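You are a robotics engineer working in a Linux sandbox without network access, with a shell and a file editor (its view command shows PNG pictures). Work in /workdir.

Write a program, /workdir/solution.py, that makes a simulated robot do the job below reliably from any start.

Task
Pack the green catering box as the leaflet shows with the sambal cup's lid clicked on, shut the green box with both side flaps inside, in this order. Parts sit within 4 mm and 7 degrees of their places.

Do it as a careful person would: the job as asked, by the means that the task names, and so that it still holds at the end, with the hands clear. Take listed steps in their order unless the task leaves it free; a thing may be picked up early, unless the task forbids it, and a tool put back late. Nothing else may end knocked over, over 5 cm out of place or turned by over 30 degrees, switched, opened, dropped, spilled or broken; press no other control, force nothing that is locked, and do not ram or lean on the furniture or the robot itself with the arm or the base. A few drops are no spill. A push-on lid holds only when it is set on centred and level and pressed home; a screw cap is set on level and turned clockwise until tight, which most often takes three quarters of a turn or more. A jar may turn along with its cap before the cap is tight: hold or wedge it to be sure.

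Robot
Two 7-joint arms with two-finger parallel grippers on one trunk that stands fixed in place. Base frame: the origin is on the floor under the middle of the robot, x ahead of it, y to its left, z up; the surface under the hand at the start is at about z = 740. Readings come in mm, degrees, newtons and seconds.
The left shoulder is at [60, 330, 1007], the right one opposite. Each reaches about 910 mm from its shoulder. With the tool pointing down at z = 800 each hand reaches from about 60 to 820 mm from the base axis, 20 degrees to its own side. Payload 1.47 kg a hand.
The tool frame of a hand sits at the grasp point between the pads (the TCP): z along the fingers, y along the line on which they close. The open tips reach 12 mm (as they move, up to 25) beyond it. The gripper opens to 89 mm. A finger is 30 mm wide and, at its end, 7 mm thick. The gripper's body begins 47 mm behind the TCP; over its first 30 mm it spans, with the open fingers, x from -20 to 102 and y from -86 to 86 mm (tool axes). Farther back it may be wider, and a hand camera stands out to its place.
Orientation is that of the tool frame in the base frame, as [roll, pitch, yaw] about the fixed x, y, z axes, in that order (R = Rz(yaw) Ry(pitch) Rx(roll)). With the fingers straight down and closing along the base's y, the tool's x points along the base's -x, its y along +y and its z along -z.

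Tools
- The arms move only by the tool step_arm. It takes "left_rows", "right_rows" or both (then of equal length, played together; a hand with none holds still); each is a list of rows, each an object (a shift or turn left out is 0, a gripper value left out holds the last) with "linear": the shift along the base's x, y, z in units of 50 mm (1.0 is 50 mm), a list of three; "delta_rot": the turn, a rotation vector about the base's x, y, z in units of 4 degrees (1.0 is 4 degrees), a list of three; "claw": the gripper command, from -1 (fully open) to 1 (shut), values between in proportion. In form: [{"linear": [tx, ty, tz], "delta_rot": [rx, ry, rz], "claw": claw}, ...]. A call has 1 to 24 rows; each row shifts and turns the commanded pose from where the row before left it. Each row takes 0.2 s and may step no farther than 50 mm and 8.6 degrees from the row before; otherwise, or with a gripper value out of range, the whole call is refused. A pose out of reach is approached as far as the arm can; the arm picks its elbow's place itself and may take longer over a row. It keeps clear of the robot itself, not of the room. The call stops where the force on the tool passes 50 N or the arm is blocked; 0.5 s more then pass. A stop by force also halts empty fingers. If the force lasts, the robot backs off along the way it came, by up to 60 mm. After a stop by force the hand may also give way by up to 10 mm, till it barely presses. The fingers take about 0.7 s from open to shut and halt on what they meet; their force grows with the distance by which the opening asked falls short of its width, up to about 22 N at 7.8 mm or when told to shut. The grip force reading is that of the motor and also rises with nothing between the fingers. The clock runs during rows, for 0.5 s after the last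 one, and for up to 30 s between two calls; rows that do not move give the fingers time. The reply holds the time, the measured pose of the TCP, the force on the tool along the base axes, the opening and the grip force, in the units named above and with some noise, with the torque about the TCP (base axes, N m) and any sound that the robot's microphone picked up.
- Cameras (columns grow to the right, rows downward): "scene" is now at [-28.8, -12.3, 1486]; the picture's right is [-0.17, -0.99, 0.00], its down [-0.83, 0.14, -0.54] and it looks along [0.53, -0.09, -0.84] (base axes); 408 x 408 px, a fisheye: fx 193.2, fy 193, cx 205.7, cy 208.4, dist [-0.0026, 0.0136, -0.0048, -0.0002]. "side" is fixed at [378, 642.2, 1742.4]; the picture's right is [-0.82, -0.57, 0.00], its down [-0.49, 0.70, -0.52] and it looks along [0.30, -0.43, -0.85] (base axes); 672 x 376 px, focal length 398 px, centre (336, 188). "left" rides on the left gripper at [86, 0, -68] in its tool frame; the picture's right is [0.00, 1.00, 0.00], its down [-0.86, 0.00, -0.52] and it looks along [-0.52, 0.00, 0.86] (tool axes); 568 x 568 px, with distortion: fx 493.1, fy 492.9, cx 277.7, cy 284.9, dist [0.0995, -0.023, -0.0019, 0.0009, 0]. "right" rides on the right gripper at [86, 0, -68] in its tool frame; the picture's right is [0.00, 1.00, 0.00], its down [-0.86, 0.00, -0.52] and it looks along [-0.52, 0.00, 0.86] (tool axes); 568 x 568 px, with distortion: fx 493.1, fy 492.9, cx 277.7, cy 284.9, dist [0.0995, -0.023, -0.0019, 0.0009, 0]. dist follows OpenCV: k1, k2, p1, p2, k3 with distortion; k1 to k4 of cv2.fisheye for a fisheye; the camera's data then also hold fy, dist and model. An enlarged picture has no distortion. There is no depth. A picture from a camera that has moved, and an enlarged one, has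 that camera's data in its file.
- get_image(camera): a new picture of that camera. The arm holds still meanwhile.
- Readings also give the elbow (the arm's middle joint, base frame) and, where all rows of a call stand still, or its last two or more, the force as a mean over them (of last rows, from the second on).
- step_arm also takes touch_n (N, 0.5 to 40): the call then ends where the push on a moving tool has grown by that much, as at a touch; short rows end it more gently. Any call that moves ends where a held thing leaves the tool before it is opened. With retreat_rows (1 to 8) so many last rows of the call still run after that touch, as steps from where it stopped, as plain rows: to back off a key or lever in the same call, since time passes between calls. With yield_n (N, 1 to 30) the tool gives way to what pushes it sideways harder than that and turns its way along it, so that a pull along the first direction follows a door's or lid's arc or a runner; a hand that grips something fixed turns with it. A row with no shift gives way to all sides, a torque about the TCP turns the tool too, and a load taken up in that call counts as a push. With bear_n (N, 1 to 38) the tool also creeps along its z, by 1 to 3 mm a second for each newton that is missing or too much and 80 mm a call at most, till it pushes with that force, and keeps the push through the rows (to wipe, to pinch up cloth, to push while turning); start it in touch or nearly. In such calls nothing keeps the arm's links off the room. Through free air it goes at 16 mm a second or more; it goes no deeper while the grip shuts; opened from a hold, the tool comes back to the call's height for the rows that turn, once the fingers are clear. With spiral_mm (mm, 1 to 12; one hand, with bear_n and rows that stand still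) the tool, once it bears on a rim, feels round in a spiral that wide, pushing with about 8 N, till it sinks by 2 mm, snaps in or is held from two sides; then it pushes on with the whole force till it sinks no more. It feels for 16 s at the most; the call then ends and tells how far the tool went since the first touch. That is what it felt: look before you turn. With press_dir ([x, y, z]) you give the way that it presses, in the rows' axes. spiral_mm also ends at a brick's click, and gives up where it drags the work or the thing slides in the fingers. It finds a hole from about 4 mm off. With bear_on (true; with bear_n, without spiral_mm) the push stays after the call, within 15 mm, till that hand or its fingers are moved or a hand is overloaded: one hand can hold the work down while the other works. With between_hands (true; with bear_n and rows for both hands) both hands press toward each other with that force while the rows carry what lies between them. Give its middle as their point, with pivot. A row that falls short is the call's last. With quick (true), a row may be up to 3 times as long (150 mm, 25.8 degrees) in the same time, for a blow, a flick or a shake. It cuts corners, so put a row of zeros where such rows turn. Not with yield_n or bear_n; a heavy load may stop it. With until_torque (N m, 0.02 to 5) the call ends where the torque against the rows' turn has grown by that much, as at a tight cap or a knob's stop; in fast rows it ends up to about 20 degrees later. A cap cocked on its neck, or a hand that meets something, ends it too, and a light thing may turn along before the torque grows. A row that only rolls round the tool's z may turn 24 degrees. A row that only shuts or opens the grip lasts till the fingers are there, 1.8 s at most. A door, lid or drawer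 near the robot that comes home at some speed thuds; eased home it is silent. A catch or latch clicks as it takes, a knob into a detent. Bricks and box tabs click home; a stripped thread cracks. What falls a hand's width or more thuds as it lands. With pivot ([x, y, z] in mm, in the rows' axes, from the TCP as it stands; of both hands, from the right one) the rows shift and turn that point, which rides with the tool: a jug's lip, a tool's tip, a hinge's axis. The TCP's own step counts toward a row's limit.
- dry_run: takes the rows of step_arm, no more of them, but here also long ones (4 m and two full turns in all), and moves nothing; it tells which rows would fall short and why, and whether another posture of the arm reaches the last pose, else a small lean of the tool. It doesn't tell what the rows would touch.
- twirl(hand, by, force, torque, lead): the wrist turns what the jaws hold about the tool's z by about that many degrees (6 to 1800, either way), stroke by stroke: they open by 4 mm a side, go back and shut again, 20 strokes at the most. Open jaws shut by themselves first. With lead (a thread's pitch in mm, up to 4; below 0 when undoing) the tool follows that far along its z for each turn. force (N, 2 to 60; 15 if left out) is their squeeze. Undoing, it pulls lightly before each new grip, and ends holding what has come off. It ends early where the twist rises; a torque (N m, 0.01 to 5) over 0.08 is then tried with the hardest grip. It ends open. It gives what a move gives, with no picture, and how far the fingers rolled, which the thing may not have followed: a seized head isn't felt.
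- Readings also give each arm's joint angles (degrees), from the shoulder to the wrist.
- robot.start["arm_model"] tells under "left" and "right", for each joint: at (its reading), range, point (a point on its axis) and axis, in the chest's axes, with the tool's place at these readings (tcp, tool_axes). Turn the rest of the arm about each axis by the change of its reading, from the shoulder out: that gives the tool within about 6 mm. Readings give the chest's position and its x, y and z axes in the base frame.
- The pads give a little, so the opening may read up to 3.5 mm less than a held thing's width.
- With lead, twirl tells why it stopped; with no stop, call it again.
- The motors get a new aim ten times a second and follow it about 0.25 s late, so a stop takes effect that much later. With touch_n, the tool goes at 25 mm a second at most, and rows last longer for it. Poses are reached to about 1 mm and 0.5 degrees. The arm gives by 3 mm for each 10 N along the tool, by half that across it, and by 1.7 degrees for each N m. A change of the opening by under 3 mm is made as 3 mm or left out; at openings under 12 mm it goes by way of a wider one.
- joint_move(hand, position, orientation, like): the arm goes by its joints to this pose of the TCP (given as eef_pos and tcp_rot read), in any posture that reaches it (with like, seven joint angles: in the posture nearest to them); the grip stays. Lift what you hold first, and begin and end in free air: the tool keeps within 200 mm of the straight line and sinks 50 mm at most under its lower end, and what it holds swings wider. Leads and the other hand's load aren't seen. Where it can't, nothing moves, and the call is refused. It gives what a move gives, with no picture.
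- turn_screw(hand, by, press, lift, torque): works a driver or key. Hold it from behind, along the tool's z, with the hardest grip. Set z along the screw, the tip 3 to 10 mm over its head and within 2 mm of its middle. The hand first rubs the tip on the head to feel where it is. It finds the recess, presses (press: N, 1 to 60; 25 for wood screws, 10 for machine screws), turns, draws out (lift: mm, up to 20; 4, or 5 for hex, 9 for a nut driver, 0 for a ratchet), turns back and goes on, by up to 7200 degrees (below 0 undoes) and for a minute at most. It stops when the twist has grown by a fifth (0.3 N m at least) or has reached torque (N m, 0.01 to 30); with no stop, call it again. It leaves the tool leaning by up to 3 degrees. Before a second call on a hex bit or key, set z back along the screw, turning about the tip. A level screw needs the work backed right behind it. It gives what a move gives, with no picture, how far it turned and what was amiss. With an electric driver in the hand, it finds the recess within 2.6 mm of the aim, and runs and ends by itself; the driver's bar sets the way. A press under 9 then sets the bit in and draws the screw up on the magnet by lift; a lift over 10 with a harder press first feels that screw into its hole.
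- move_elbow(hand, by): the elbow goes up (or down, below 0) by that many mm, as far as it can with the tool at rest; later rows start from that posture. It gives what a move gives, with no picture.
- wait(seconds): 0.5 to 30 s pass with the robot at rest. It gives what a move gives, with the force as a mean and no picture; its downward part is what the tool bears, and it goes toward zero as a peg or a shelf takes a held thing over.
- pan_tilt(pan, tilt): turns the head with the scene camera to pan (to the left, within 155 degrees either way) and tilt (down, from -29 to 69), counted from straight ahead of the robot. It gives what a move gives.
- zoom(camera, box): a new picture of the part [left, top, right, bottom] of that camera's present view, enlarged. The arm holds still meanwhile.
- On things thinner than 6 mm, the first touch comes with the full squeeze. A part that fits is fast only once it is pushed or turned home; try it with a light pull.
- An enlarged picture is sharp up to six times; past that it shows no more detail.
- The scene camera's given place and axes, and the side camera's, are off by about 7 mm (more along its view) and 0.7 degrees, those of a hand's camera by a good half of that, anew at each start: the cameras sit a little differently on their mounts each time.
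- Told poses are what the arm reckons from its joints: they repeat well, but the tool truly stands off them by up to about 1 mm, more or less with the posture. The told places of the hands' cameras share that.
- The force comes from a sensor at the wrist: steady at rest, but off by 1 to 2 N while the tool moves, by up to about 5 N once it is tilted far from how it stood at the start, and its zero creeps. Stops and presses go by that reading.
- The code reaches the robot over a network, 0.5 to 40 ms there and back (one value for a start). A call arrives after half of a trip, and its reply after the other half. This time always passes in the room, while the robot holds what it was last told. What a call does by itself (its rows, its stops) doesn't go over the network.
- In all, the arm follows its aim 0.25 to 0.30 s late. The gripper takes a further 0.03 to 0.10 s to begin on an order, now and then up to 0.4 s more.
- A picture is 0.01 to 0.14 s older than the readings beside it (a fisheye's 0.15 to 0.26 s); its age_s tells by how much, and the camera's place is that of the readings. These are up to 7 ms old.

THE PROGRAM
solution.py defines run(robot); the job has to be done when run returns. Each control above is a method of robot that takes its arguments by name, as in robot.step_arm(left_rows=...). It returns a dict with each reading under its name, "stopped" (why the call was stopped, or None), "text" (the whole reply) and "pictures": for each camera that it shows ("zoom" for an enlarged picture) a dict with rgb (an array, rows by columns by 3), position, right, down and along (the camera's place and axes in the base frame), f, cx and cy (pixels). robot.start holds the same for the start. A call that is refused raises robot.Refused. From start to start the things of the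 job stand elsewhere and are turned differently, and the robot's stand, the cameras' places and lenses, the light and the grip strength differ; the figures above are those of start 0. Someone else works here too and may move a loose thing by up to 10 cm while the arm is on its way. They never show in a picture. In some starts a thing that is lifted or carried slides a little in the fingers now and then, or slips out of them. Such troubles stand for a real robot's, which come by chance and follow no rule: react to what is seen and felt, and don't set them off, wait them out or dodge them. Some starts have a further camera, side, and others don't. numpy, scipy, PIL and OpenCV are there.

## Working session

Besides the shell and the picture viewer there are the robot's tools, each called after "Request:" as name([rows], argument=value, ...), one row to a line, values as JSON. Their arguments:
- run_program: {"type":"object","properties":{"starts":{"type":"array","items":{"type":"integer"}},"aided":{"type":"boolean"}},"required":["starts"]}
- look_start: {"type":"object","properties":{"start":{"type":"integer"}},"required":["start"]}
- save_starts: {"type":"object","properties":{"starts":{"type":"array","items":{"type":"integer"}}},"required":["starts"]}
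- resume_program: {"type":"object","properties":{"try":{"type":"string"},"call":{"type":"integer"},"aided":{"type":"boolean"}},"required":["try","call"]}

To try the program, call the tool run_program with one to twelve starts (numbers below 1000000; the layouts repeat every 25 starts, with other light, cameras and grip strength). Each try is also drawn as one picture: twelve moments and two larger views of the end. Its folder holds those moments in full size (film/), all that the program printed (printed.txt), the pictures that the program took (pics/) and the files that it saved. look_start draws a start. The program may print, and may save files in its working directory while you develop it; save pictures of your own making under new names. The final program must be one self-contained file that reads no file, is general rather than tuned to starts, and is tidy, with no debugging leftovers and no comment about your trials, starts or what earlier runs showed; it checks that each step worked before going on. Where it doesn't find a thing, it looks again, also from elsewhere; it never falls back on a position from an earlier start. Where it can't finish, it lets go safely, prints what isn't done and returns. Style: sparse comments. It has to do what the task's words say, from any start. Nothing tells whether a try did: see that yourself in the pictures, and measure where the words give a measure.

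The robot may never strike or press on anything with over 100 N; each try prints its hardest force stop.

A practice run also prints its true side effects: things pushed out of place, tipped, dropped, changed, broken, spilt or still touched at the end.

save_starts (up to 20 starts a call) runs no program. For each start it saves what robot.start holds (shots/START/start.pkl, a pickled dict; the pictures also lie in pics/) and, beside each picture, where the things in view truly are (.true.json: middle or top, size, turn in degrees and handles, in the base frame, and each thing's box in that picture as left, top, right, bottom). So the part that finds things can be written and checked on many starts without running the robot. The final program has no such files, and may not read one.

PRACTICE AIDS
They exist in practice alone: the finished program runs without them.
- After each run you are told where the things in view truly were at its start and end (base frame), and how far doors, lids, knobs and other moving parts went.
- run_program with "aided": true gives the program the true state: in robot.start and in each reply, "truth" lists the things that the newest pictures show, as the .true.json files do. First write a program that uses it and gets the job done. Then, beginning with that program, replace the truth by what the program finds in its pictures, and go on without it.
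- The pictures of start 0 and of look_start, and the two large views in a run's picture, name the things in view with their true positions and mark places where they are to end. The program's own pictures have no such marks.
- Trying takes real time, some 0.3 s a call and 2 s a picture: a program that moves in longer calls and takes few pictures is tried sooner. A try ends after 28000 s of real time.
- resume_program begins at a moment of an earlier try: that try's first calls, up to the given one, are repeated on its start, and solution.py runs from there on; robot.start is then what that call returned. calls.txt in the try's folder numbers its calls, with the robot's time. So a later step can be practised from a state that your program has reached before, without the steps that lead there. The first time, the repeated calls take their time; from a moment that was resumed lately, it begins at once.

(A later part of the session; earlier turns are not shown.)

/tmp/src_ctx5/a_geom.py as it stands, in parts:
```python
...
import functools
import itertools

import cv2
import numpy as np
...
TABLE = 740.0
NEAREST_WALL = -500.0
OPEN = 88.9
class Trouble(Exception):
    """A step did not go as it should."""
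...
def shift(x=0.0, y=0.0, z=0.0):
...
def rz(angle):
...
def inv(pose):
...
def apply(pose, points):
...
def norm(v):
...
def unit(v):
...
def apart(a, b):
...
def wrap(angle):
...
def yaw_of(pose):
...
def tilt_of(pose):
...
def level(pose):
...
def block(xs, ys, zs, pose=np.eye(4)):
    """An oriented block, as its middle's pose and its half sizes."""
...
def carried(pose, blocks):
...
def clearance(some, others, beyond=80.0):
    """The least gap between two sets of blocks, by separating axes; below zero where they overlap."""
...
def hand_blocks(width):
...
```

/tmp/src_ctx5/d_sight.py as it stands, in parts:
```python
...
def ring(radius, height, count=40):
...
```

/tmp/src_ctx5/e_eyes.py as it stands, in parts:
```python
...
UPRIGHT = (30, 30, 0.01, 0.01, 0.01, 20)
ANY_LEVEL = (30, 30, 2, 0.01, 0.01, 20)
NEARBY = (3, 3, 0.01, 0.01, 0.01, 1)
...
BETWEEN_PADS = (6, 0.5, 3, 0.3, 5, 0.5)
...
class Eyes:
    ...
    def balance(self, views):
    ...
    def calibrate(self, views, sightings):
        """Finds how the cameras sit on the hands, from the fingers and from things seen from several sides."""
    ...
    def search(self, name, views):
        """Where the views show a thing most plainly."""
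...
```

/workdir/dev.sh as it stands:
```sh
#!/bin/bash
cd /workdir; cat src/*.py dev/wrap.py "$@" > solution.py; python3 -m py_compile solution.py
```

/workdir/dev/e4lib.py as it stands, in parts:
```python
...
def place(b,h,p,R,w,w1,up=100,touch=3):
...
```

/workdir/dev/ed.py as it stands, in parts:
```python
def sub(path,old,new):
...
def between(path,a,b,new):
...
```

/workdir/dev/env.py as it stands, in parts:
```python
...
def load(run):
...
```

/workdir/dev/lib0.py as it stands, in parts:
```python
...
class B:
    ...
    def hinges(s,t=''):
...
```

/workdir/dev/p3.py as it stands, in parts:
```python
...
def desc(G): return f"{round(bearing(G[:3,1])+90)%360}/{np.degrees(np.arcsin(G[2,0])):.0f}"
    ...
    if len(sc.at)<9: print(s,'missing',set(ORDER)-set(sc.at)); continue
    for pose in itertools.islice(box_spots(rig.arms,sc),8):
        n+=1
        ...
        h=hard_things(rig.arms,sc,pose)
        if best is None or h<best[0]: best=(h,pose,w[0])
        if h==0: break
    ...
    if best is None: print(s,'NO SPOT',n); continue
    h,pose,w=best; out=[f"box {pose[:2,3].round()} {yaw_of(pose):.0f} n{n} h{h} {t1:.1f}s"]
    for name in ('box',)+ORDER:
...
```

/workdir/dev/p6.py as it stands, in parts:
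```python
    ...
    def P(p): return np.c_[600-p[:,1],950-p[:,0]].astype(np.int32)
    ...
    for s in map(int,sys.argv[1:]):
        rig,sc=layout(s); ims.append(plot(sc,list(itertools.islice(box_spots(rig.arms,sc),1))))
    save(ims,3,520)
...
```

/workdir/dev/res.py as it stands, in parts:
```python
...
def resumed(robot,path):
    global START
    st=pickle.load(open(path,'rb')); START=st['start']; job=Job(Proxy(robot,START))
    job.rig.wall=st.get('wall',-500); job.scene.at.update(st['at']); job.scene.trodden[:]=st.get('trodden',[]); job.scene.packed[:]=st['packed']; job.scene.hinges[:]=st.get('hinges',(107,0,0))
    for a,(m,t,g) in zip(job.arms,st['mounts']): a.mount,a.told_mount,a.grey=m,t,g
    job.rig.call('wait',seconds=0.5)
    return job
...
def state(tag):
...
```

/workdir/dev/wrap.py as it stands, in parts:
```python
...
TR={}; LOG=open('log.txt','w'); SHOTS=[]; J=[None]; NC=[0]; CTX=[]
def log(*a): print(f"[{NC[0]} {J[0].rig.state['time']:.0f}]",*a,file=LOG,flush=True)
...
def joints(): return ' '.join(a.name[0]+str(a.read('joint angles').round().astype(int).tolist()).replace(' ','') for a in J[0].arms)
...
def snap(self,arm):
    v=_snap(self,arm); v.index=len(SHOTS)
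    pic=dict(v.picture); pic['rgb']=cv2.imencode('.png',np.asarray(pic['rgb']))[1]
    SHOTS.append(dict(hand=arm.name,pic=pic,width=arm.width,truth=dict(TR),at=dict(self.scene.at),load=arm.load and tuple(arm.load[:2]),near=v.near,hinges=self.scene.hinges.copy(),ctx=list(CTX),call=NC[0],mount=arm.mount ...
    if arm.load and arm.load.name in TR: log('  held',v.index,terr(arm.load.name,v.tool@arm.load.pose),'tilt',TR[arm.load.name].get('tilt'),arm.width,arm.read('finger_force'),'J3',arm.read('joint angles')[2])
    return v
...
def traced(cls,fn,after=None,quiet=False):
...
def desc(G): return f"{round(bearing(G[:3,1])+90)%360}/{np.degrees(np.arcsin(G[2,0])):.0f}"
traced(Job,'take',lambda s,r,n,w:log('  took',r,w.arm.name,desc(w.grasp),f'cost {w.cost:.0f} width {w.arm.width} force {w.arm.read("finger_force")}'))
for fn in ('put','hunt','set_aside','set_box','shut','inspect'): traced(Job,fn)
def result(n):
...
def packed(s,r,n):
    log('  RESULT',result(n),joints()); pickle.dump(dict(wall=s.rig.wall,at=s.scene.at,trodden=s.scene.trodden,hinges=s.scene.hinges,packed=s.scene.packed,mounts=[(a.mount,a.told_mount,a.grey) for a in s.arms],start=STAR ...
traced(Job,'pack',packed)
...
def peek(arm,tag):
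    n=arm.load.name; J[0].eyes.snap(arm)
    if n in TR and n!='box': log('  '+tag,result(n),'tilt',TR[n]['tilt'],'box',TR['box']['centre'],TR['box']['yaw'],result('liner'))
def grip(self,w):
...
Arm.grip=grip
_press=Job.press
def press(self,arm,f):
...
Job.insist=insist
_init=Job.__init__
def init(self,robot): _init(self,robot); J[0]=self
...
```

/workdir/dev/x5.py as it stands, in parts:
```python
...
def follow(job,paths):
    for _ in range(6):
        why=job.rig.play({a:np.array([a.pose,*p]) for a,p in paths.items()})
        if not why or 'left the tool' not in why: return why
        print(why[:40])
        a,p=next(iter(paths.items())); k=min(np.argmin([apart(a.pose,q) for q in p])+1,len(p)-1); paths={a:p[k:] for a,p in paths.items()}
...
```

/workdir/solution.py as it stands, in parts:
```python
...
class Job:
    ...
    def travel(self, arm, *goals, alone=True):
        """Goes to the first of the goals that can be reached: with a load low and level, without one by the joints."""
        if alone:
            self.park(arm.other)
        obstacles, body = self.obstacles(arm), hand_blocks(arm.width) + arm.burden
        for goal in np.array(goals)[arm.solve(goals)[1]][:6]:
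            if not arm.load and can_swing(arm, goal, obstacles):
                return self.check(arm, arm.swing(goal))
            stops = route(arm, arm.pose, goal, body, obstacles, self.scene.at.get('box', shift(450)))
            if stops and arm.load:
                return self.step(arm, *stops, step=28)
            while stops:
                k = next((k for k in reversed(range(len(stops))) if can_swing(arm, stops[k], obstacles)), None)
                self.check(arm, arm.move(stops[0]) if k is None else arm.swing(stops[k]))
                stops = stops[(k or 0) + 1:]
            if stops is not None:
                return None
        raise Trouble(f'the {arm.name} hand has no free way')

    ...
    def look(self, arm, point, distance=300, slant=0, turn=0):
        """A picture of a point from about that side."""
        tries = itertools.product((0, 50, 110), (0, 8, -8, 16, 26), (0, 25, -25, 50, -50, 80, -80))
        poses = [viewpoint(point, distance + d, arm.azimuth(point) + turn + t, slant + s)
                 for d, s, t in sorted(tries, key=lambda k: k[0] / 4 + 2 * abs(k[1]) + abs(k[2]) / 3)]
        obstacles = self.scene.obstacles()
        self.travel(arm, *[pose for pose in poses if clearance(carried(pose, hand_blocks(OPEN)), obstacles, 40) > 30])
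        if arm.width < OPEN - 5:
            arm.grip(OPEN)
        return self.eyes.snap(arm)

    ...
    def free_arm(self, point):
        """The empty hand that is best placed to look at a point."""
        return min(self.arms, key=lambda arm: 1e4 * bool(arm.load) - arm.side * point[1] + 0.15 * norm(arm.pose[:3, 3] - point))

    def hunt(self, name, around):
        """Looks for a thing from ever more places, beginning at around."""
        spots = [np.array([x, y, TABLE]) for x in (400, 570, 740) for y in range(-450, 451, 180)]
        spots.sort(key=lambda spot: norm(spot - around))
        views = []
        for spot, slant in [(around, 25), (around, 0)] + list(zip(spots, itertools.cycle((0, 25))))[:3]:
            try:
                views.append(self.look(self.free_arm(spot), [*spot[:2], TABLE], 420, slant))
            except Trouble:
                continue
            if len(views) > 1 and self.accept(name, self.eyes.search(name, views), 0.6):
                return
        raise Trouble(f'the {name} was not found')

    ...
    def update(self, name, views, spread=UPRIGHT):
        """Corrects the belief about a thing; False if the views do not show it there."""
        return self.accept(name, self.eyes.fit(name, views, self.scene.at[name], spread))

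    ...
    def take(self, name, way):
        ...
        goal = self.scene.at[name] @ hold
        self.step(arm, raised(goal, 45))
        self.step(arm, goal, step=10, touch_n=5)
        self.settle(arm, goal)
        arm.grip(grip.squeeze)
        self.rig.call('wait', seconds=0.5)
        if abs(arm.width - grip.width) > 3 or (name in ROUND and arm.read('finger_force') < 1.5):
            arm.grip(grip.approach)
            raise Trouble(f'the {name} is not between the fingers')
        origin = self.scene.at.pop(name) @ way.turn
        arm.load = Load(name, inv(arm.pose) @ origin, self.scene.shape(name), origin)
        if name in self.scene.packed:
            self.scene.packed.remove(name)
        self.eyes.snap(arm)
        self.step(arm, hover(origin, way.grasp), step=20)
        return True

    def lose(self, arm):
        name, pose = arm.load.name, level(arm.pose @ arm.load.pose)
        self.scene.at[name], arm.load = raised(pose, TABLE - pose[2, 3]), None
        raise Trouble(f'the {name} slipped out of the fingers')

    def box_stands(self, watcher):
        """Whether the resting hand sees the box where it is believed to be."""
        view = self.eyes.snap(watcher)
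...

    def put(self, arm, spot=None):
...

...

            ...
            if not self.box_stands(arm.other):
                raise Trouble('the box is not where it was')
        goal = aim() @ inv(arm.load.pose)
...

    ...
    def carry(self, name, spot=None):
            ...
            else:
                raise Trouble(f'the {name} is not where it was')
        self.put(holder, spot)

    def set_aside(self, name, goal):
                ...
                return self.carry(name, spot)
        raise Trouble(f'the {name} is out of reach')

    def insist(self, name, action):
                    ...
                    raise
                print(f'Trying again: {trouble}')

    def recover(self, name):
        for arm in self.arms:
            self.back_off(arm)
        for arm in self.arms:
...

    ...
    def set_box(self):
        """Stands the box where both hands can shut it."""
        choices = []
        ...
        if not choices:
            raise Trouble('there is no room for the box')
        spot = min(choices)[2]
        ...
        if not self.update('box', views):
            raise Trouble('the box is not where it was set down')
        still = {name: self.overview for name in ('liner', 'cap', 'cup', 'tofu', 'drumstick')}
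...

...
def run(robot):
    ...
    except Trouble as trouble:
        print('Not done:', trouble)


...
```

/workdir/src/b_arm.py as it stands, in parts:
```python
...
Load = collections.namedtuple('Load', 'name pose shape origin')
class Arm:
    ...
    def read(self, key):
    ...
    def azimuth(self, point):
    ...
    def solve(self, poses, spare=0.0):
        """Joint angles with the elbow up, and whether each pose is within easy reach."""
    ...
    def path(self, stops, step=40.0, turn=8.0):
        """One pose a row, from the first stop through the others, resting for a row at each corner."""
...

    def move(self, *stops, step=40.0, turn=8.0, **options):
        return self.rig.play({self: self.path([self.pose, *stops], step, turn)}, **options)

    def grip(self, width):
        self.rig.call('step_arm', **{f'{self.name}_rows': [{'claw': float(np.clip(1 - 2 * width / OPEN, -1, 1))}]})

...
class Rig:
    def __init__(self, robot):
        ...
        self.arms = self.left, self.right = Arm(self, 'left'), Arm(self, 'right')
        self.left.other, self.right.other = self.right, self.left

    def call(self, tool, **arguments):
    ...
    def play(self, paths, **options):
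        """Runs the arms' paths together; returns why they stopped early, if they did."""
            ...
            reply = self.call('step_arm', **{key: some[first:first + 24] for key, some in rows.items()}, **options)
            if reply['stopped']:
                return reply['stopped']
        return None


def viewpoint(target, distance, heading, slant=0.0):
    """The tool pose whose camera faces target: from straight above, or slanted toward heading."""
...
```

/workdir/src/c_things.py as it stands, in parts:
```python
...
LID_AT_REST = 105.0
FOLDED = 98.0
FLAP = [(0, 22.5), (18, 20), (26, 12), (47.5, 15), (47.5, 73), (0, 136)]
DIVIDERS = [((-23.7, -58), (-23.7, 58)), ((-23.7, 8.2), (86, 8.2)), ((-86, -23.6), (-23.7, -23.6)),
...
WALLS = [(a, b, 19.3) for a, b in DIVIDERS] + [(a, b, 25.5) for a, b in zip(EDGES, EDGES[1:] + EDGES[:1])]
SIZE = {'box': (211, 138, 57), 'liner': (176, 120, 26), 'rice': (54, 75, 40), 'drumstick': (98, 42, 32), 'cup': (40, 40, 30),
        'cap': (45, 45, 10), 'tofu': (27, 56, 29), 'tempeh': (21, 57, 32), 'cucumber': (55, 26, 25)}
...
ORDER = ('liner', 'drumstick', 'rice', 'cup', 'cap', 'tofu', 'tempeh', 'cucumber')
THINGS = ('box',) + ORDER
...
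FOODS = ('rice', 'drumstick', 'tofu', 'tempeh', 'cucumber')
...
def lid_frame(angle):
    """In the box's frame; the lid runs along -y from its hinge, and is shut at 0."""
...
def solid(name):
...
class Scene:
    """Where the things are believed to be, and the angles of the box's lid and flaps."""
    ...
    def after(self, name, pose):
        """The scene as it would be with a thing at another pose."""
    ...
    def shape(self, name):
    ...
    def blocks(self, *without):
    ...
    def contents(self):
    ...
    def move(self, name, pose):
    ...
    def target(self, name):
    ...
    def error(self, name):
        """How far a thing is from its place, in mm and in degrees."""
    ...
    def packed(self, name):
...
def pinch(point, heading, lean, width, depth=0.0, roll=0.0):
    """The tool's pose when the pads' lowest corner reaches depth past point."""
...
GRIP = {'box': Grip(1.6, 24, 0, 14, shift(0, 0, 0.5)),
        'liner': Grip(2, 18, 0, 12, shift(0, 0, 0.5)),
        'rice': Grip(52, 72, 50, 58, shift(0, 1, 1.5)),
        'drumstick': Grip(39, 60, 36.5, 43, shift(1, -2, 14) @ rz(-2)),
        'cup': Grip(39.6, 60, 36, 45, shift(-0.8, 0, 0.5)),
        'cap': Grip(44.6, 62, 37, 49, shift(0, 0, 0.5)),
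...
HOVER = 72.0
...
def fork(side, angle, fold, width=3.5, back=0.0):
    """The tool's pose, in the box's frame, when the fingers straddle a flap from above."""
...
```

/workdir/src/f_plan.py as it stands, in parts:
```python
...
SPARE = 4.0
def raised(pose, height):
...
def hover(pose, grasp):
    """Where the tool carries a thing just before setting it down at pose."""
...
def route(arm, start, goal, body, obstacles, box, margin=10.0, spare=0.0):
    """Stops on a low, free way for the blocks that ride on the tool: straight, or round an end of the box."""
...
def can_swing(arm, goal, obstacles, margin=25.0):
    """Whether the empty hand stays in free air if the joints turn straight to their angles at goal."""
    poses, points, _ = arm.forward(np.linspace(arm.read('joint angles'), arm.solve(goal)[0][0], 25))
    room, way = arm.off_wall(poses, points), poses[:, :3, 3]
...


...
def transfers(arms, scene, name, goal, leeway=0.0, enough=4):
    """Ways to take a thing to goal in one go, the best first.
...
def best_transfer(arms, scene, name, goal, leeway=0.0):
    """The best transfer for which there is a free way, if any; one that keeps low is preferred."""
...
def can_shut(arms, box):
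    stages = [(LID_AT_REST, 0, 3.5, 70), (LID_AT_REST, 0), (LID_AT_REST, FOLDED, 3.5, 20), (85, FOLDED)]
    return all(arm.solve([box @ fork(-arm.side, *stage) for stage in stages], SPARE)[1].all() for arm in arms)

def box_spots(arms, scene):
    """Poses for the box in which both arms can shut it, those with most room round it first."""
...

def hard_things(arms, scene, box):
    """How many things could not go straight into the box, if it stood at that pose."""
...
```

View /workdir/t.png

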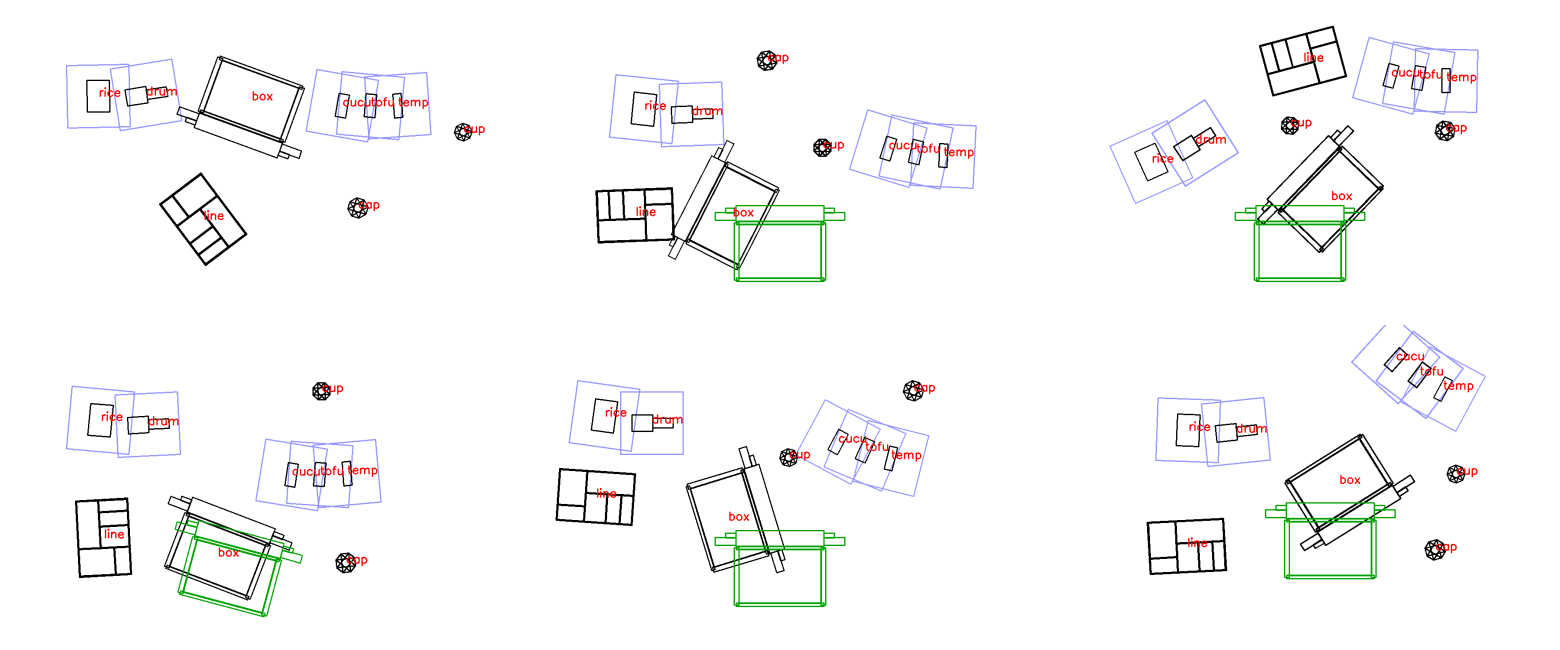

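```bash
cd /workdir && python3 - <<'E'
exec(open('dev/ed.py').read())
between('src/f_plan.py','def box_spots','def hard_things','''def box_room(pose):
    return [block((-108, 108), (-72, 72), (0, 57), pose), block((-150, 150), (72, 110), (0, 195), pose)]


def box_spots(arms, scene):
    """Poses for the box in which both arms can shut it, the best first, each with the things that are in its way."""
    loose = {name: carried(scene.at[name], solid(name)) for name in ('liner', 'cup', 'cap') if not scene.inside(name)}
    others, spots = scene.blocks('box', *loose, *scene.contents()) + scene.dishes, []
    grid = itertools.product(range(370, 540, 32), range(-140, 141, 35), range(-120, -59, 15))
    for pose in [scene.at['box']] + [shift(x, y, TABLE) @ rz(yaw) for x, y, yaw in grid]:
        x, y, turn = pose[0, 3], pose[1, 3], abs(wrap(yaw_of(pose) + 90))
        gaps = {name: clearance(box_room(pose), blocks, 55) for name, blocks in loose.items()}
        in_way = [name for name in gaps if gaps[name] < 15]
        gap = min([clearance(box_room(pose), others, 55)] + [gaps[name] for name in gaps if name not in in_way])
        if gap > 8 and turn < 35:
            cost = turn + 0.3 * abs(y) + 0.2 * abs(x - 450) + max(400 - x, 0) - gap + 80 * len(in_way)
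            spots.append((cost - 25 * (pose is scene.at['box']), pose, in_way))
    return (spot[1:] for spot in sorted(spots, key=lambda spot: spot[0]) if can_shut(arms, spot[1]))


def side_spots(scene, name, reserved=()):
    """Free places on the table to set a thing down and take it anew, the nearest first."""
    others, spots = scene.blocks(name) + scene.dishes + list(reserved), []
    for x, y, yaw in itertools.product(range(360, 730, 60), range(-420, 421, 60), range(0, 360, 45)):
        pose = shift(x, y, TABLE) @ rz(yaw)
        gap = clearance(carried(pose, solid(name)[:1]), others, 60)
        if gap > 25:
            spots.append((norm(pose[:2, 3] - scene.at[name][:2, 3]) - 4 * gap + abs(wrap(yaw - yaw_of(scene.at[name]))), pose))
    return [pose for _, pose in sorted(spots, key=lambda spot: spot[0])]


''')
sub('dev/p3.py',"for pose in itertools.islice(box_spots(rig.arms,sc),8):","for pose,inway in itertools.islice(box_spots(rig.arms,sc),5):")
sub('dev/p3.py',"best=(h,pose,w[0])","best=(h,pose,w[0]); IW=inway")
sub('dev/p3.py',"n{n} h{h} {t1:.1f}s","n{n} h{h} {IW or ''}")
sub('dev/p6.py',"list(itertools.islice(box_spots(rig.arms,sc),1))","[p for p,_ in itertools.islice(box_spots(rig.arms,sc),1)]")
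E
cat > src/g_job.py <<'E'


# ---------------------------------------------------------------- the job

SEEN = 0.5
TRIES = 6
SLIPPED = 'left the tool'


class Job:
    def __init__(self, robot):
        self.rig, self.scene = Rig(robot), Scene()
        self.arms, self.eyes = self.rig.arms, Eyes(self.rig, self.scene)
        self.overview, self.lost = [], []

    # ------------------------------------------------------------ getting about

    def obstacles(self, arm):
        return self.scene.obstacles() + carried(arm.other.pose, hand_blocks(OPEN) + arm.other.burden)

    def follow(self, paths, **options):
        """Plays the arms' paths. Where a load is said to have slipped but is still there, it goes on."""
        while True:
            stopped = self.rig.play({arm: np.array([arm.pose, *poses]) for arm, poses in paths.items()}, **options)
            if not stopped or SLIPPED not in stopped:
                return stopped
            for arm in paths:
                self.check_load(arm)
            row = self.rig.rows_played
            paths = {arm: poses[min(row, len(poses) - 1):] for arm, poses in paths.items()}

    def step(self, arm, *stops, step=40.0, **options):
        self.unhindered(self.follow({arm: arm.path([arm.pose, *stops], step)[1:]}, **options))

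    def unhindered(self, stopped):
        if stopped:
            raise Trouble(stopped)

    def settle(self, arm, goal):
        for _ in range(3):
            if apart(arm.pose, goal) > 0.3:
                self.step(arm, goal)

    def swing(self, arm, goal):
        for _ in range(2):
            self.unhindered(arm.swing(goal))
            if abs(arm.read('joint angles')[2]) < 25 or not can_swing(arm, goal, self.obstacles(arm)):
                break

    def travel(self, arm, *goals, alone=True):
        """Goes to the first of the goals that can be reached: with a load low and level, without one by the joints."""
        if alone:
            self.park(arm.other)
        obstacles, body = self.obstacles(arm), hand_blocks(arm.width) + arm.burden
        for (margin, spare), goal in itertools.product(((10, 0), (4, -4)), np.array(goals)[arm.solve(goals)[1]][:4]):
            if not arm.load and can_swing(arm, goal, obstacles):
                return self.swing(arm, goal)
            stops = route(arm, arm.pose, goal, body, obstacles, self.scene.at.get('box', shift(450)), margin, spare)
            if stops and arm.load:
                return self.step(arm, *stops, step=28)
            while stops:
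                k = next((k for k in reversed(range(len(stops))) if can_swing(arm, stops[k], obstacles)), None)
                self.step(arm, stops[0]) if k is None else self.swing(arm, stops[k])
                stops = stops[(k or 0) + 1:]
            if stops is not None:
                return None
        raise Trouble(f'the {arm.name} hand has no free way')

    def park(self, arm):
        if apart(arm.pose, arm.rest) > 20:
            self.travel(arm, arm.rest, alone=False)

    def back_off(self, arm):
        height = TABLE + HOVER + 45 - arm.pose[2, 3]
        if height > 5:
            self.step(arm, raised(arm.pose, height), step=20)

    def creep(self, arm, depth, idle, done, steps=25):
        """Goes down by depth a step, or up, without dragging sideways, until done(force) holds."""
        start = arm.pose
        for _ in range(steps):
            force = arm.force - idle
            if done(force[2]):
                return True
            self.step(arm, shift(*0.1 * force[:2], arm.pose[2, 3] - start[2, 3] - depth) @ start)
        return False

    # ------------------------------------------------------------ looking

    def middle(self, name):
        return middle(name, self.scene.at[name])

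    def look(self, arm, point, distance=300, slant=0, turn=0):
        """A picture of a point from about that side."""
        tries = itertools.product((0, 50, 110), (0, 8, -8, 16, 26), (0, 25, -25, 50, -50, 80, -80))
        poses = np.array([viewpoint(point, distance + d, arm.azimuth(point) + turn + t, slant + s)
                          for d, s, t in sorted(tries, key=lambda k: k[0] / 4 + 2 * abs(k[1]) + abs(k[2]) / 3)])
        obstacles = self.scene.obstacles()
        poses = [pose for pose in poses[arm.solve(poses, SPARE)[1]] if clearance(carried(pose, hand_blocks(OPEN)), obstacles, 40) > 30]
        if not poses:
            raise Trouble(f'the {arm.name} camera cannot get there')
        self.travel(arm, *poses)
        if arm.width < OPEN - 5:
            arm.grip(OPEN)
        return self.eyes.snap(arm)

    def survey(self):
        left, right = self.arms
        views = self.overview = []
        stations = [(arm, viewpoint([x, arm.side * y, TABLE], 500, 0, slant))
                    for x, y, slant in ((420, 250, 0), (590, 280, 12), (690, 280, 3)) for arm in self.arms]
        for arm, pose in stations + [(left, viewpoint([450, 0, TABLE], 500, -30)), (right, viewpoint([720, 0, TABLE], 480, 25, 5))]:
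            if len(views) >= len(stations):
                self.swing(arm.other, arm.other.rest)
            self.swing(arm, pose)
            views.append(self.eyes.snap(arm))
        self.eyes.balance(views)
        self.eyes.calibrate(views[:4], {})
        for _ in range(2):
            for name in THINGS:
                if name not in self.scene.at:
                    self.accept(name, self.eyes.search(name, views), 0.6)
            self.eyes.calibrate(views[:4], {name: views for name in self.scene.at if name != 'rice'})
        for name in THINGS:
            if name not in self.scene.at:
                self.hunt(name, np.array([560, 0, TABLE]))
        self.scene.dishes = [block((-72, 72), (-72, 72), (-4, 8), self.scene.at[name]) for name in FOODS]
        self.rig.wall = min(NEAREST_WALL, *(pose[1, 3] - 110 for pose in self.scene.at.values()))

    def free_arm(self, point):
        """The empty hand that is best placed to look at a point."""
        return min(self.arms, key=lambda arm: 1e4 * bool(arm.load) - arm.side * point[1] + 0.15 * norm(arm.pose[:3, 3] - point))

    def hunt(self, name, around):
        """Looks for a thing from ever more places, beginning at around."""
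        spots = [np.array([x, y, TABLE]) for x in (400, 570, 740) for y in range(-450, 451, 180)]
        spots.sort(key=lambda spot: norm(spot - around))
        views = []
        for spot, slant in [(around, 25), (around, 0)] + list(zip(spots, itertools.cycle((0, 25))))[:3]:
            try:
                views.append(self.look(self.free_arm(spot), [*spot[:2], TABLE], 420, slant))
            except Trouble:
                continue
            if len(views) > 1 and self.accept(name, self.eyes.search(name, views), 0.6):
                return
        raise Trouble(f'the {name} was not found')

    def accept(self, name, fit, enough=SEEN):
        if fit.agreement > enough:
            self.scene.move(name, fit.pose)
            self.lost = [other for other in self.lost if other != name]
            if name == 'box':
                self.scene.hinges += fit.hinges
        return fit.agreement > enough

    def update(self, name, views, spread=UPRIGHT):
        """Corrects the belief about a thing; False if the views do not show it there."""
        return self.accept(name, self.eyes.fit(name, views, self.scene.at[name], spread))

    def register(self, view):
        """Brings the box and all that is in it into line with the liner as a near view shows it."""
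        at = self.scene.at
        fit = self.eyes.fit('liner', [view], at['liner'], NEARBY)
        if fit.agreement > 0.4:
            self.scene.move('box', fit.pose @ inv(at['liner']) @ at['box'])
        return fit.agreement > 0.4

    def look_into_box(self):
        point = self.middle('box') - (20, 0, 0)
        arm = min(self.arms, key=lambda arm: 1e4 * bool(arm.load) + norm(arm.pose[:3, 3] - point))
        return [self.look(arm, point, 280, slant, turn * arm.side) for slant, turn in ((20, -25), (0, 30))]

    def inspect(self):
        """Takes stock of the box and of what is in it."""
        views = self.look_into_box()
        if not self.update('box', views):
            self.hunt('box', self.middle('box'))
            views = self.look_into_box()
            self.update('box', views)
        for name in self.scene.contents():
            if name != 'cup' or not self.scene.clicked:
                if not self.update(name, views, UPRIGHT if name in ('liner', 'cup') else ANY_LEVEL, ) and name not in self.lost:
                    self.lost.append(name)

    # ------------------------------------------------------------ handling

    def check_load(self, arm, view=None):
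        """Makes sure that what a hand should hold is still in it."""
        if not arm.load:
            return
        name, pose = arm.load.name, arm.pose @ arm.load.pose
        if name in FOODS:
            view = view or self.eyes.snap(arm)
            held = self.eyes.fit(name, [view], view.tool @ arm.load.pose, BETWEEN_PADS, axes=view.tool).agreement > 0.25
        else:
            held = arm.width > (GRIP[name].width + GRIP[name].squeeze) / 2
        if not held:
            arm.load = None
            self.scene.move(name, raised(level(pose), TABLE - pose[2, 3]))
            if self.scene.inside(name) and apart(self.scene.at[name], self.scene.target(name)) < 35:
                self.scene.move(name, self.scene.target(name))
            self.lost.append(name)
            raise Trouble(f'the {name} slipped out of the fingers')

    def take(self, name, way):
        """Grips a thing where it lies."""
        arm, grip, hold, at = way.arm, GRIP[name], way.turn @ way.grasp, self.scene.at
        inside, before = self.scene.inside(name), at[name]

        def see(views, spread=UPRIGHT):
            if inside and len(views) == 1:
                self.register(views[0])
            if not self.update(name, views, spread) or apart(before, at[name]) > 10:
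                self.lost.append(name)
                raise Trouble(f'the {name} is not where it was')

        views = []
        if not inside:
            views.append(self.look(arm, self.middle(name), 400 if name == 'box' else 300, 25 if tilt_of(hold) < 165 else 0))
            see(views)
        arm.grip(way.opening)
        self.travel(arm, hover(at[name], hold))
        see([self.eyes.snap(arm)] + views * (name == 'box'))
        goal = at[name] @ hold
        self.step(arm, raised(goal, 45))
        self.step(arm, goal, step=10, touch_n=5)
        self.settle(arm, goal)
        view = self.eyes.snap(arm)
        if name not in ('box', 'liner') and self.eyes.fit(name, [view], at[name], NEARBY).agreement < 0.25:
            self.lost.append(name)
            raise Trouble(f'the {name} is not where it was')
        arm.grip(grip.squeeze)
        self.rig.call('wait', seconds=0.5)
        if abs(arm.width - grip.width) > 3 or name not in FOODS and arm.width < (grip.width + grip.squeeze) / 2:
            arm.grip(way.opening)
            self.lost.append(name)
            raise Trouble(f'the {name} is not between the fingers')
        origin = at.pop(name) @ way.turn
        arm.load = Load(name, inv(arm.pose) @ origin, self.scene.shape(name), origin)

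    def box_stands(self, watcher):
        """Whether the resting hand sees the box where it is believed to be."""
        view = self.eyes.snap(watcher)
        fit = self.eyes.fit('box', [view], self.scene.at['box'])
        return fit.agreement > SEEN and apart(fit.pose, self.scene.at['box']) < 8

    def aim(self, arm, spot):
        """The tool's pose for letting go of the load: in its place, or else at a spot on the table."""
        name = arm.load.name
        return (self.scene.target(name) @ GRIP[name].drop if spot is None else raised(spot, 1)) @ inv(arm.load.pose)

    def sight(self, arm, spot):
        """Looks past the load at its place."""
        view, name = self.eyes.snap(arm), arm.load.name
        self.check_load(arm, view)
        if spot is None and (name == 'liner' or not self.register(view)) and not self.box_stands(arm.other):
            self.lost.append('box')
            raise Trouble('the box is not where it was')
        return view

    def bring(self, arm, spot):
        """Lifts the load and carries it to just above its goal."""
        name, grasp = arm.load.name, inv(arm.load.pose)
        self.step(arm, hover(arm.pose @ arm.load.pose, grasp), step=20)
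        self.check_load(arm)
        above = hover(self.aim(arm, spot) @ arm.load.pose, grasp)
        capping = name == 'cap' and spot is None
        aside = [shift(*(-d * unit(above[:3, 0] * (1, 1, 0)))) @ above for d in (40, 25)]
        self.travel(arm, *aside * (capping and tilt_of(above) < 165), above)
        view = self.sight(arm, spot)
        if capping and not self.update('cup', [view], NEARBY):
            self.lost.append('cup')
            raise Trouble('the cup is not where it was')
        low = raised(self.aim(arm, spot), 20)
        self.step(arm, hover(low @ arm.load.pose, grasp), low, step=20)
        if name != 'liner' and spot is None:
            self.sight(arm, spot)
        self.settle(arm, raised(self.aim(arm, spot), 20))

    def put(self, arm, spot=None):
        """Sets the load down in its place, or else at a spot on the table, and lets go."""
        name, grip, goal = arm.load.name, GRIP[arm.load.name], self.aim(arm, spot)
        if name == 'cap' and spot is None and not self.scene.clicked:
            self.click(arm, goal)
        else:
            stopped = self.follow({arm: arm.path([arm.pose, goal], 10)[1:]}, touch_n=5)
            if arm.pose[2, 3] - goal[2, 3] > (8 if spot is None else 20):
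                self.unhindered(stopped)
        self.scene.move(name, self.scene.target(name) if spot is None else spot)
        arm.grip(grip.release if spot is None else grip.approach)
        arm.load = None
        self.step(arm, arm.pose @ shift(z=-12), raised(arm.pose @ shift(z=-12), HOVER - 12), step=20)

    def click(self, arm, goal):
        """Feels for the cup's rim with the cap, finds where the cap drops over it, and presses it home."""
        self.step(arm, raised(goal, 12) @ shift(5))
        idle = arm.force
        if not self.creep(arm, 1, idle, lambda force: force > 1.5, 12):
            raise Trouble('the cap does not meet the cup')
        rim = arm.pose[2, 3]
        for x, y, _ in np.vstack([(0, 0, 0), ring(1.7, 0, 7)[[0, 3, 4, 1, 6, 2, 5]], ring(3.3, 0, 11)]):
            over = shift(*rz(yaw_of(goal))[:2, :2] @ (x, y), rim + 1.5 - goal[2, 3]) @ goal
            self.step(arm, raised(arm.pose, 4 * (arm.force[2] - idle[2] > 1)), over)
            self.settle(arm, over)
            self.step(arm, raised(over, -4))
            if arm.pose[2, 3] < rim - 1.5 and arm.force[2] - idle[2] < 2:
                break
        else:
            raise Trouble('the cap does not go over the rim')
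        self.rig.heard = ''
        self.creep(arm, 1.5, idle, lambda force: force > 34 or 'snap' in self.rig.heard)
        self.creep(arm, -2, idle, lambda force: force < 2.5)
        if 'snap' not in self.rig.heard:
            raise Trouble('the cap does not click')
        self.scene.move('cup', shift(*(arm.pose @ arm.load.pose - self.scene.at['cup'])[:2, 3]) @ self.scene.at['cup'])
        self.scene.clicked = True

    def plan(self, name, goal):
        return best_transfer(self.arms, self.scene, name, goal) or best_transfer(self.arms, self.scene, name, goal, 3)

    def carry(self, name, spot=None):
        goal = self.scene.target(name) if spot is None else spot
        way = self.plan(name, goal)
        if not way:
            self.set_aside(name, goal)
            way = self.plan(name, goal)
        if not way:
            raise Trouble(f'the {name} is out of reach')
        self.take(name, way)
        self.bring(way.arm, spot)
        self.put(way.arm, spot)

    def set_aside(self, name, goal=None, reserved=()):
        """Puts a thing on a free spot, from where it can go to its goal."""
        for spot in side_spots(self.scene, name, reserved)[:60]:
            if best_transfer(self.arms, self.scene, name, spot) and (
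                    goal is None or best_transfer(self.arms, self.scene.after(name, spot), name, goal)):
                return self.carry(name, spot)
        raise Trouble(f'the {name} is out of reach')

    def nudge(self, name):
        """Takes a thing that is nearly in its place, and shifts it there."""
        ways = transfers(self.arms, self.scene, name, self.scene.target(name), 1)
        if ways:
            self.take(name, ways[0])
            self.settle(ways[0].arm, raised(self.aim(ways[0].arm, None), 1.5))
            self.put(ways[0].arm)
        return bool(ways)

    def insist(self, action):
        """Repeats an action until it works, taking stock anew after each mishap."""
        for attempt in range(TRIES):
            try:
                if attempt:
                    self.recover()
                return action()
            except Trouble as trouble:
                if attempt == TRIES - 1:
                    raise
                print(f'Trying again: {trouble}')

    def recover(self):
        for arm in self.arms:
            self.back_off(arm)
        for arm in self.arms:
            if arm.load:
                origin = arm.load.origin
                self.bring(arm, origin)
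                self.put(arm, origin)
        if 'box' not in self.lost or self.scene.contents():
            self.inspect()
        for name in THINGS:
            if name in self.lost:
                self.hunt(name, self.middle(name))

    # ------------------------------------------------------------ the steps

    def set_box(self):
        """Stands the box where both hands can shut it."""
        choices = []
        for spot, in_way in itertools.islice(box_spots(self.arms, self.scene), 5):
            if spot is self.scene.at['box'] or transfers(self.arms, self.scene, 'box', spot, enough=1) or in_way:
                hard = 0 if in_way else hard_things(self.arms, self.scene, spot)
                choices.append((hard + 1.5 * len(in_way), len(choices), spot, in_way))
                if not hard:
                    break
        if not choices:
            raise Trouble('there is no room for the box')
        spot, in_way = min(choices)[2:]
        stays = spot is self.scene.at['box']
        for name in in_way:
            self.set_aside(name, reserved=box_room(spot))
        if not stays:
            self.carry('box', spot)

    def measure_box(self):
        """Looks at the box from all round with both hands, which also tells better how their cameras sit."""
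        first = self.free_arm(self.middle('box'))
        views = [self.look(arm, self.middle('box'), 380, 0, turn) for arm in (first, first.other) for turn in (-70, 0, 70)]
        if not self.update('box', views):
            self.lost.append('box')
            raise Trouble('the box is not where it was set down')
        still = [name for name in ('liner', 'cap', 'cup', 'tofu', 'drumstick')
                 if self.eyes.fit(name, self.overview, self.scene.at[name], NEARBY).agreement > SEEN]
        self.eyes.calibrate(views + self.overview[:4], {'box': views, **{name: self.overview for name in still}})

    def pack(self, name):
        """Puts a thing in its place, and sees that it sits well there."""
        if not self.scene.packed(name):
            self.carry(name)
            self.inspect()
        for _ in range(3):
            if self.lost or not self.scene.packed(name):
                raise Trouble(f'the {(self.lost + [name])[0]} is not in its place')
            if (self.scene.error(name) < ((1.3, 1.2) if name == 'liner' else (2.4, 4.5))).all() or not self.nudge(name):
                break
            self.inspect()

    def fold_flap(self, arm):
        """Straddles a flap with the fingers and turns it in."""
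        side, scene = -arm.side, self.scene
        arm.grip(25)
        self.travel(arm, scene.at['box'] @ fork(side, scene.hinges[0], scene.hinges[1 + (side > 0)], 25, 70), alone=False)
        self.eyes.snap(arm)
        box, lid, fold = scene.at['box'], scene.hinges[0], scene.hinges[1 + (side > 0)]
        self.step(arm, box @ fork(side, lid, fold, 25), step=20, touch_n=4)
        arm.grip(3.5)
        self.unhindered(self.follow({arm: [box @ fork(side, lid, f) for f in np.linspace(fold, FOLDED, 15)]}))
        scene.hinges[1 + (side > 0)] = FOLDED

    def tuck_in(self):
        """Folds both flaps and lowers the lid until they are inside the box."""
        for arm in self.arms:
            self.fold_flap(arm)
        box, lid, right = self.scene.at['box'], self.scene.hinges[0], self.rig.right
        idle, bias = right.force[2], 1.5
        right.grip(0)
        if right.width < 0.3:
            raise Trouble('the flap is not between the fingers')
        for angles in np.linspace(lid, HALF_SHUT, 16).reshape(4, 4):
            self.unhindered(self.follow({arm: [raised(box, -bias * (arm is right)) @ fork(-arm.side, a, FOLDED) for a in angles]
                                         for arm in self.arms}))
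            bias = np.clip(1.5 + (2.5 - right.force[2] + idle) / 3 - 1.5 + box[2, 3] * 0, -2, 2) + (
                (box @ fork(1, angles[-1], FOLDED))[2, 3] - right.pose[2, 3])
        for arm in self.arms:
            arm.grip(14)
        self.scene.hinges[:] = HALF_SHUT, 92, 92
        self.unhindered(self.follow({arm: [box @ fork(-arm.side, HALF_SHUT, FOLDED, 14, d) for d in (15, 30, 50, 70, 85)]
                                     + [box @ fork(-arm.side, a, FOLDED, 14, 85) for a in np.linspace(HALF_SHUT, 85, 8)]
                                     for arm in self.arms}))
        for arm in self.arms:
            self.park(arm)

    def press_lid(self):
        arm, box = self.rig.right, self.scene.at['box']
        arm.grip(0)
        way = [box @ shift(*apply(lid_frame(a), (0, -125, 0))) @ pinch((0, 15.5, 0), 90, 0, 0) for a in np.linspace(70, 2, 18)]
        self.travel(arm, way[0])
        idle = arm.force
        self.unhindered(self.follow({arm: way[1:]}))
        self.creep(arm, 1.5, idle, lambda force: force > 3, 8)
        self.scene.hinges[:] = 0, 97, 97
        self.back_off(arm)

    def shut(self):
        self.tuck_in()
        self.update('box', self.look_into_box())
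        self.press_lid()
        self.update('box', self.look_into_box())


def run(robot):
    job = Job(robot)
    try:
        job.survey()
        job.insist(job.set_box)
        job.insist(job.measure_box)
        for name in ORDER:
            job.insist(lambda: job.pack(name))
        job.shut()
        for arm in job.arms:
            job.park(arm)
    except Trouble as trouble:
        print('Not done:', trouble)
E
python3 - <<'E'
exec(open('/workdir/dev/ed.py').read())
between('src/g_job.py',"        idle, bias = right.force[2], 1.5","        for arm in self.arms:\n            arm.grip(14)",'''        idle = right.force[2]
        right.grip(0)
        if right.width < 0.3:
            raise Trouble('the flap is not between the fingers')
        sunk, lower = 0.0, 1.5
        for angles in np.linspace(lid, HALF_SHUT, 16).reshape(4, 4):  # the pinching hand keeps the box down on the table
            self.unhindered(self.follow({arm: [raised(box, -(sunk + lower) * (arm is right)) @ fork(-arm.side, a, FOLDED)
                                               for a in angles] for arm in self.arms}))
            sunk = (box @ fork(1, angles[-1], FOLDED))[2, 3] - right.pose[2, 3]
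            lower = np.clip((3 + idle - right.force[2]) / 3, -1.5, 1.5)
''')
sub('src/g_job.py',"else ANY_LEVEL, ) and","else ANY_LEVEL) and")
sub('src/c_things.py',"FOLDED = 98.0\n","HALF_SHUT = 48.0\nFOLDED = 98.0\n")
sub('src/b_arm.py',"""            if reply['stopped']:
                return reply['stopped']
""","""            if reply['stopped']:
                row = re.search(r'row (\\d+)', reply['stopped'])
                self.rows_played = first + (int(row[1]) if row else 0)
                return reply['stopped']
""")
sub('src/b_arm.py',"        self.left.other, self.right.other = self.right, self.left\n","        self.left.other, self.right.other, self.rows_played = self.right, self.left, 0\n")
between('src/b_arm.py',"    def move(self, *stops","    def grip(","")
sub('src/a_geom.py',"import itertools\n","import itertools\nimport re\n")
sub('src/f_plan.py',"(LID_AT_REST, FOLDED, 3.5, 20), (85, FOLDED)]","(LID_AT_REST, FOLDED, 3.5, 20), (85, FOLDED), (85, FOLDED, 14, 85)]")
# ---- dev wrap
sub('dev/wrap.py',"packed=list(self.scene.packed)))","packed=self.scene.contents()))")
sub('dev/wrap.py',"for fn in ('put','hunt','set_aside','set_box','shut','inspect'): traced(Job,fn)","for fn in ('bring','put','hunt','set_aside','set_box','shut','inspect','nudge','click','recover','tuck_in','press_lid'): traced(Job,fn)")
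sub('dev/wrap.py',"log('  took',r,w.arm.name","log('  took',w.arm.name")
sub('dev/wrap.py',"packed=s.scene.packed,","clicked=s.scene.clicked,dishes=s.scene.dishes,")
sub('dev/wrap.py',"log('  RESULT',result(n),joints())","log('  RESULT',result(n),'believed',s.scene.error(n),joints())")
sub('dev/wrap.py',"TR['box']['yaw'],result('liner'))","TR['box']['yaw'],result('liner'),'lid',TR.get('box lid',{}).get('now'),'hand',arm.name[0],desc(inv(arm.load.pose)))")
between('dev/wrap.py',"_press=Job.press","_init=Job.__init__",'''_creep=Job.creep
def creep(self,arm,depth,idle,done,*a):
    z=arm.pose[:3,3]; n=NC[0]; r=_creep(self,arm,depth,idle,done,*a); log('  creep',depth,r,NC[0]-n,arm.pose[:3,3]-z,arm.force-idle,self.rig.heard[-30:]); return r
Job.creep=creep
_check=Job.check_load
def check_load(self,arm,view=None):
    if not arm.load: return
    n=arm.load.name; P=arm.pose@arm.load.pose; O=arm.load.origin
    try: return _check(self,arm,view)
    except Trouble:
        J[0].rig.call('wait',seconds=1); J[0].rig.call('get_image',camera='scene'); J[0].eyes.snap(arm); t=TR.get(n,{})
        log('  SLIP',n,CTX,'from',O[:3,3],'at',P[:3,3],'lies',t.get('centre'),t.get('yaw'),'tilt',t.get('tilt'),t.get('foot_top_z'),'box',self.scene.at.get('box',np.eye(4))[:2,3]); raise
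Job.check_load=check_load
_swing=Arm.swing
def swing(self,pose):
    q=self.read('joint angles'); like=self.solve(pose)[0][0]; r=_swing(self,pose)
    if np.abs(self.read('joint angles')-like).max()>25: log('  POSTURE',self.name,q.round(),'like',like.round(),'got',self.read('joint angles').round(),pose[:3,3].round())
    return r
Arm.swing=swing
_travel=Job.travel
def travel(self,arm,*goals,**k):
    try: return _travel(self,arm,*goals,**k)
    except Trouble as e:
        if 'no free way' in str(e):
            log('  NOWAY',arm.name,arm.pose[:3,3],joints(),goals[0][:3,3],len(goals)); pickle.dump(dict(scene=vars(self.scene),state={k:v for k,v in self.rig.state.items() if k!='pictures'},arm=arm.name,goals=goals,wall=self.rig.wall,load=arm.load and tuple(arm.load)),open(f'noway_{NC[0]}.pkl','wb'))
        raise
Job.travel=travel
_insist=Job.insist
def insist(self,action):
    try: return _insist(self,action)
    except Trouble as e:
        n=(self.lost+[None])[0]
        if n in(None,'box','liner','cup') or any(a.load for a in self.arms): raise
        print('SKIP',n,e); self.scene.at.pop(n,None); self.lost=[]
Job.insist=insist
''')
sub('dev/res.py',"job.scene.packed[:]=st['packed'];","job.scene.clicked=st.get('clicked'); job.scene.dishes=st.get('dishes',[]);")
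E
./dev.sh; (python3 dev/p3.py 0 1 2 3 4 5 6 7 8 9 10 11 12 > /tmp/pa.txt 2>&1 &) ; python3 dev/p3.py 13 14 15 16 17 18 19 20 21 22 23 24 > /tmp/pb.txt 2>&1; sleep 10; cat /tmp/pa.txt /tmp/pb.txt | sed 's/ [a-z]*:[lr][0-9]*\/[0-9]* /./g; s/ [a-z]*:[lr][0-9]*\/[0-9]* /./g; s/\.[a-z]*:[lr][0-9]*\/[0-9]*\././g'
```

```text
0 box [402.   0.] -90 n1 h0 .5s.tof:r90/0.cuc:r180/12
1 box [466.  35.] -90 n1 h0 .ric:l270/0.tem:r90/0 cuc:r180/12
2 box [402.   0.] -105 n1 h0 .lin:l0/0 dru:l0/-11.cup:r180/-12.tof:r90/0 h23 13s.6s cuc:r180/12
3 box [466.   0.] -75 n1 h0 .lin:l0/0 dru:l0/-19c70 9s.tof:r90/0.cuc:r180/12
4 box [402.   0.] -90 n5 h1 .lin:NONE dru:l0/-11.cup:l0/0 5s.tof:r270/12 4s.cuc:r180/12
5 box [434.   0.] -90 n1 h0 ['liner'].ric:l270/0.tem:r90/0 cuc:r180/12
6 box [466.   0.] -90 n1 h0 .ric:l270/0.tem:r90/0 cuc:r180/12
7 box [434.   0.] -90 n1 h0 .ric:l270/0.tem:r90/0 cuc:r180/20
8 box [434. -35.] -90 n1 h0 .ric:l270/0.tem:r270/12 cuc:r180/12
9 box [434. -35.] -90 n1 h0 .ric:l270/0.tem:r90/0 cuc:r180/12
10 box [402. 140.] -75 n1 h0 .ric:l270/0 h16 4s.tem:r90/12 cuc:r180/12
11 box [498. -35.] -90 n1 h0 .ric:l270/0.tem:r90/12 cuc:r180/12
12 box [466.   0.] -90 n1 h0 .ric:l270/0.tem:r90/12 cuc:r180/12
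13 box [402.  70.] -90 n2 h0 ['liner'].lin:l90/0 dru:l0/-11.tof:r90/0.cuc:r180/12
14 box [434. -35.] -90 n5 h1 .ric:l270/0.tem:r90/12 cuc:NONE
15 box [466. -35.] -90 n1 h0 .ric:l270/0 cup:r180/-12.8s cuc:r180/26
16 box [402. -70.] -90 n1 h0 .lin:l0/0 dru:l0/0c72.11s.tem:r90/0 cuc:r180/12
17 box [434. -70.] -90 n1 h0 .ric:l270/0.tem:r270/12 4s cuc:r180/12
18 box [434.   0.] -90 n1 h0 .ric:l270/0.4s.cuc:r180/26
19 box [498.   0.] -90 n1 h0 .ric:l270/0.tem:r90/12 cuc:r180/26
20 box [434. -35.] -105 n1 h0 .lin:l180/0 dru:l0/-11.h83 33s.16s.5s cuc:r180/12
21 box [466.  35.] -90 n1 h0 .lin:l180/0 dru:l0/-11.tof:r90/0.cuc:r180/12
22 box [ 434. -105.] -105 n4 h0 .ric:l270/0.cap:r180/0 15s.32s.cuc:r180/12
23 box [402.   0.] -105 n2 h0 .lin:l0/0 dru:l0/-11.cup:r30/20 7s.tof:r90/0 h68 23s.13s cuc:l0/12
24 box [402.   0.] -90 n1 h0 .7s.cup:l0/0 5s.cuc:r180/12
```

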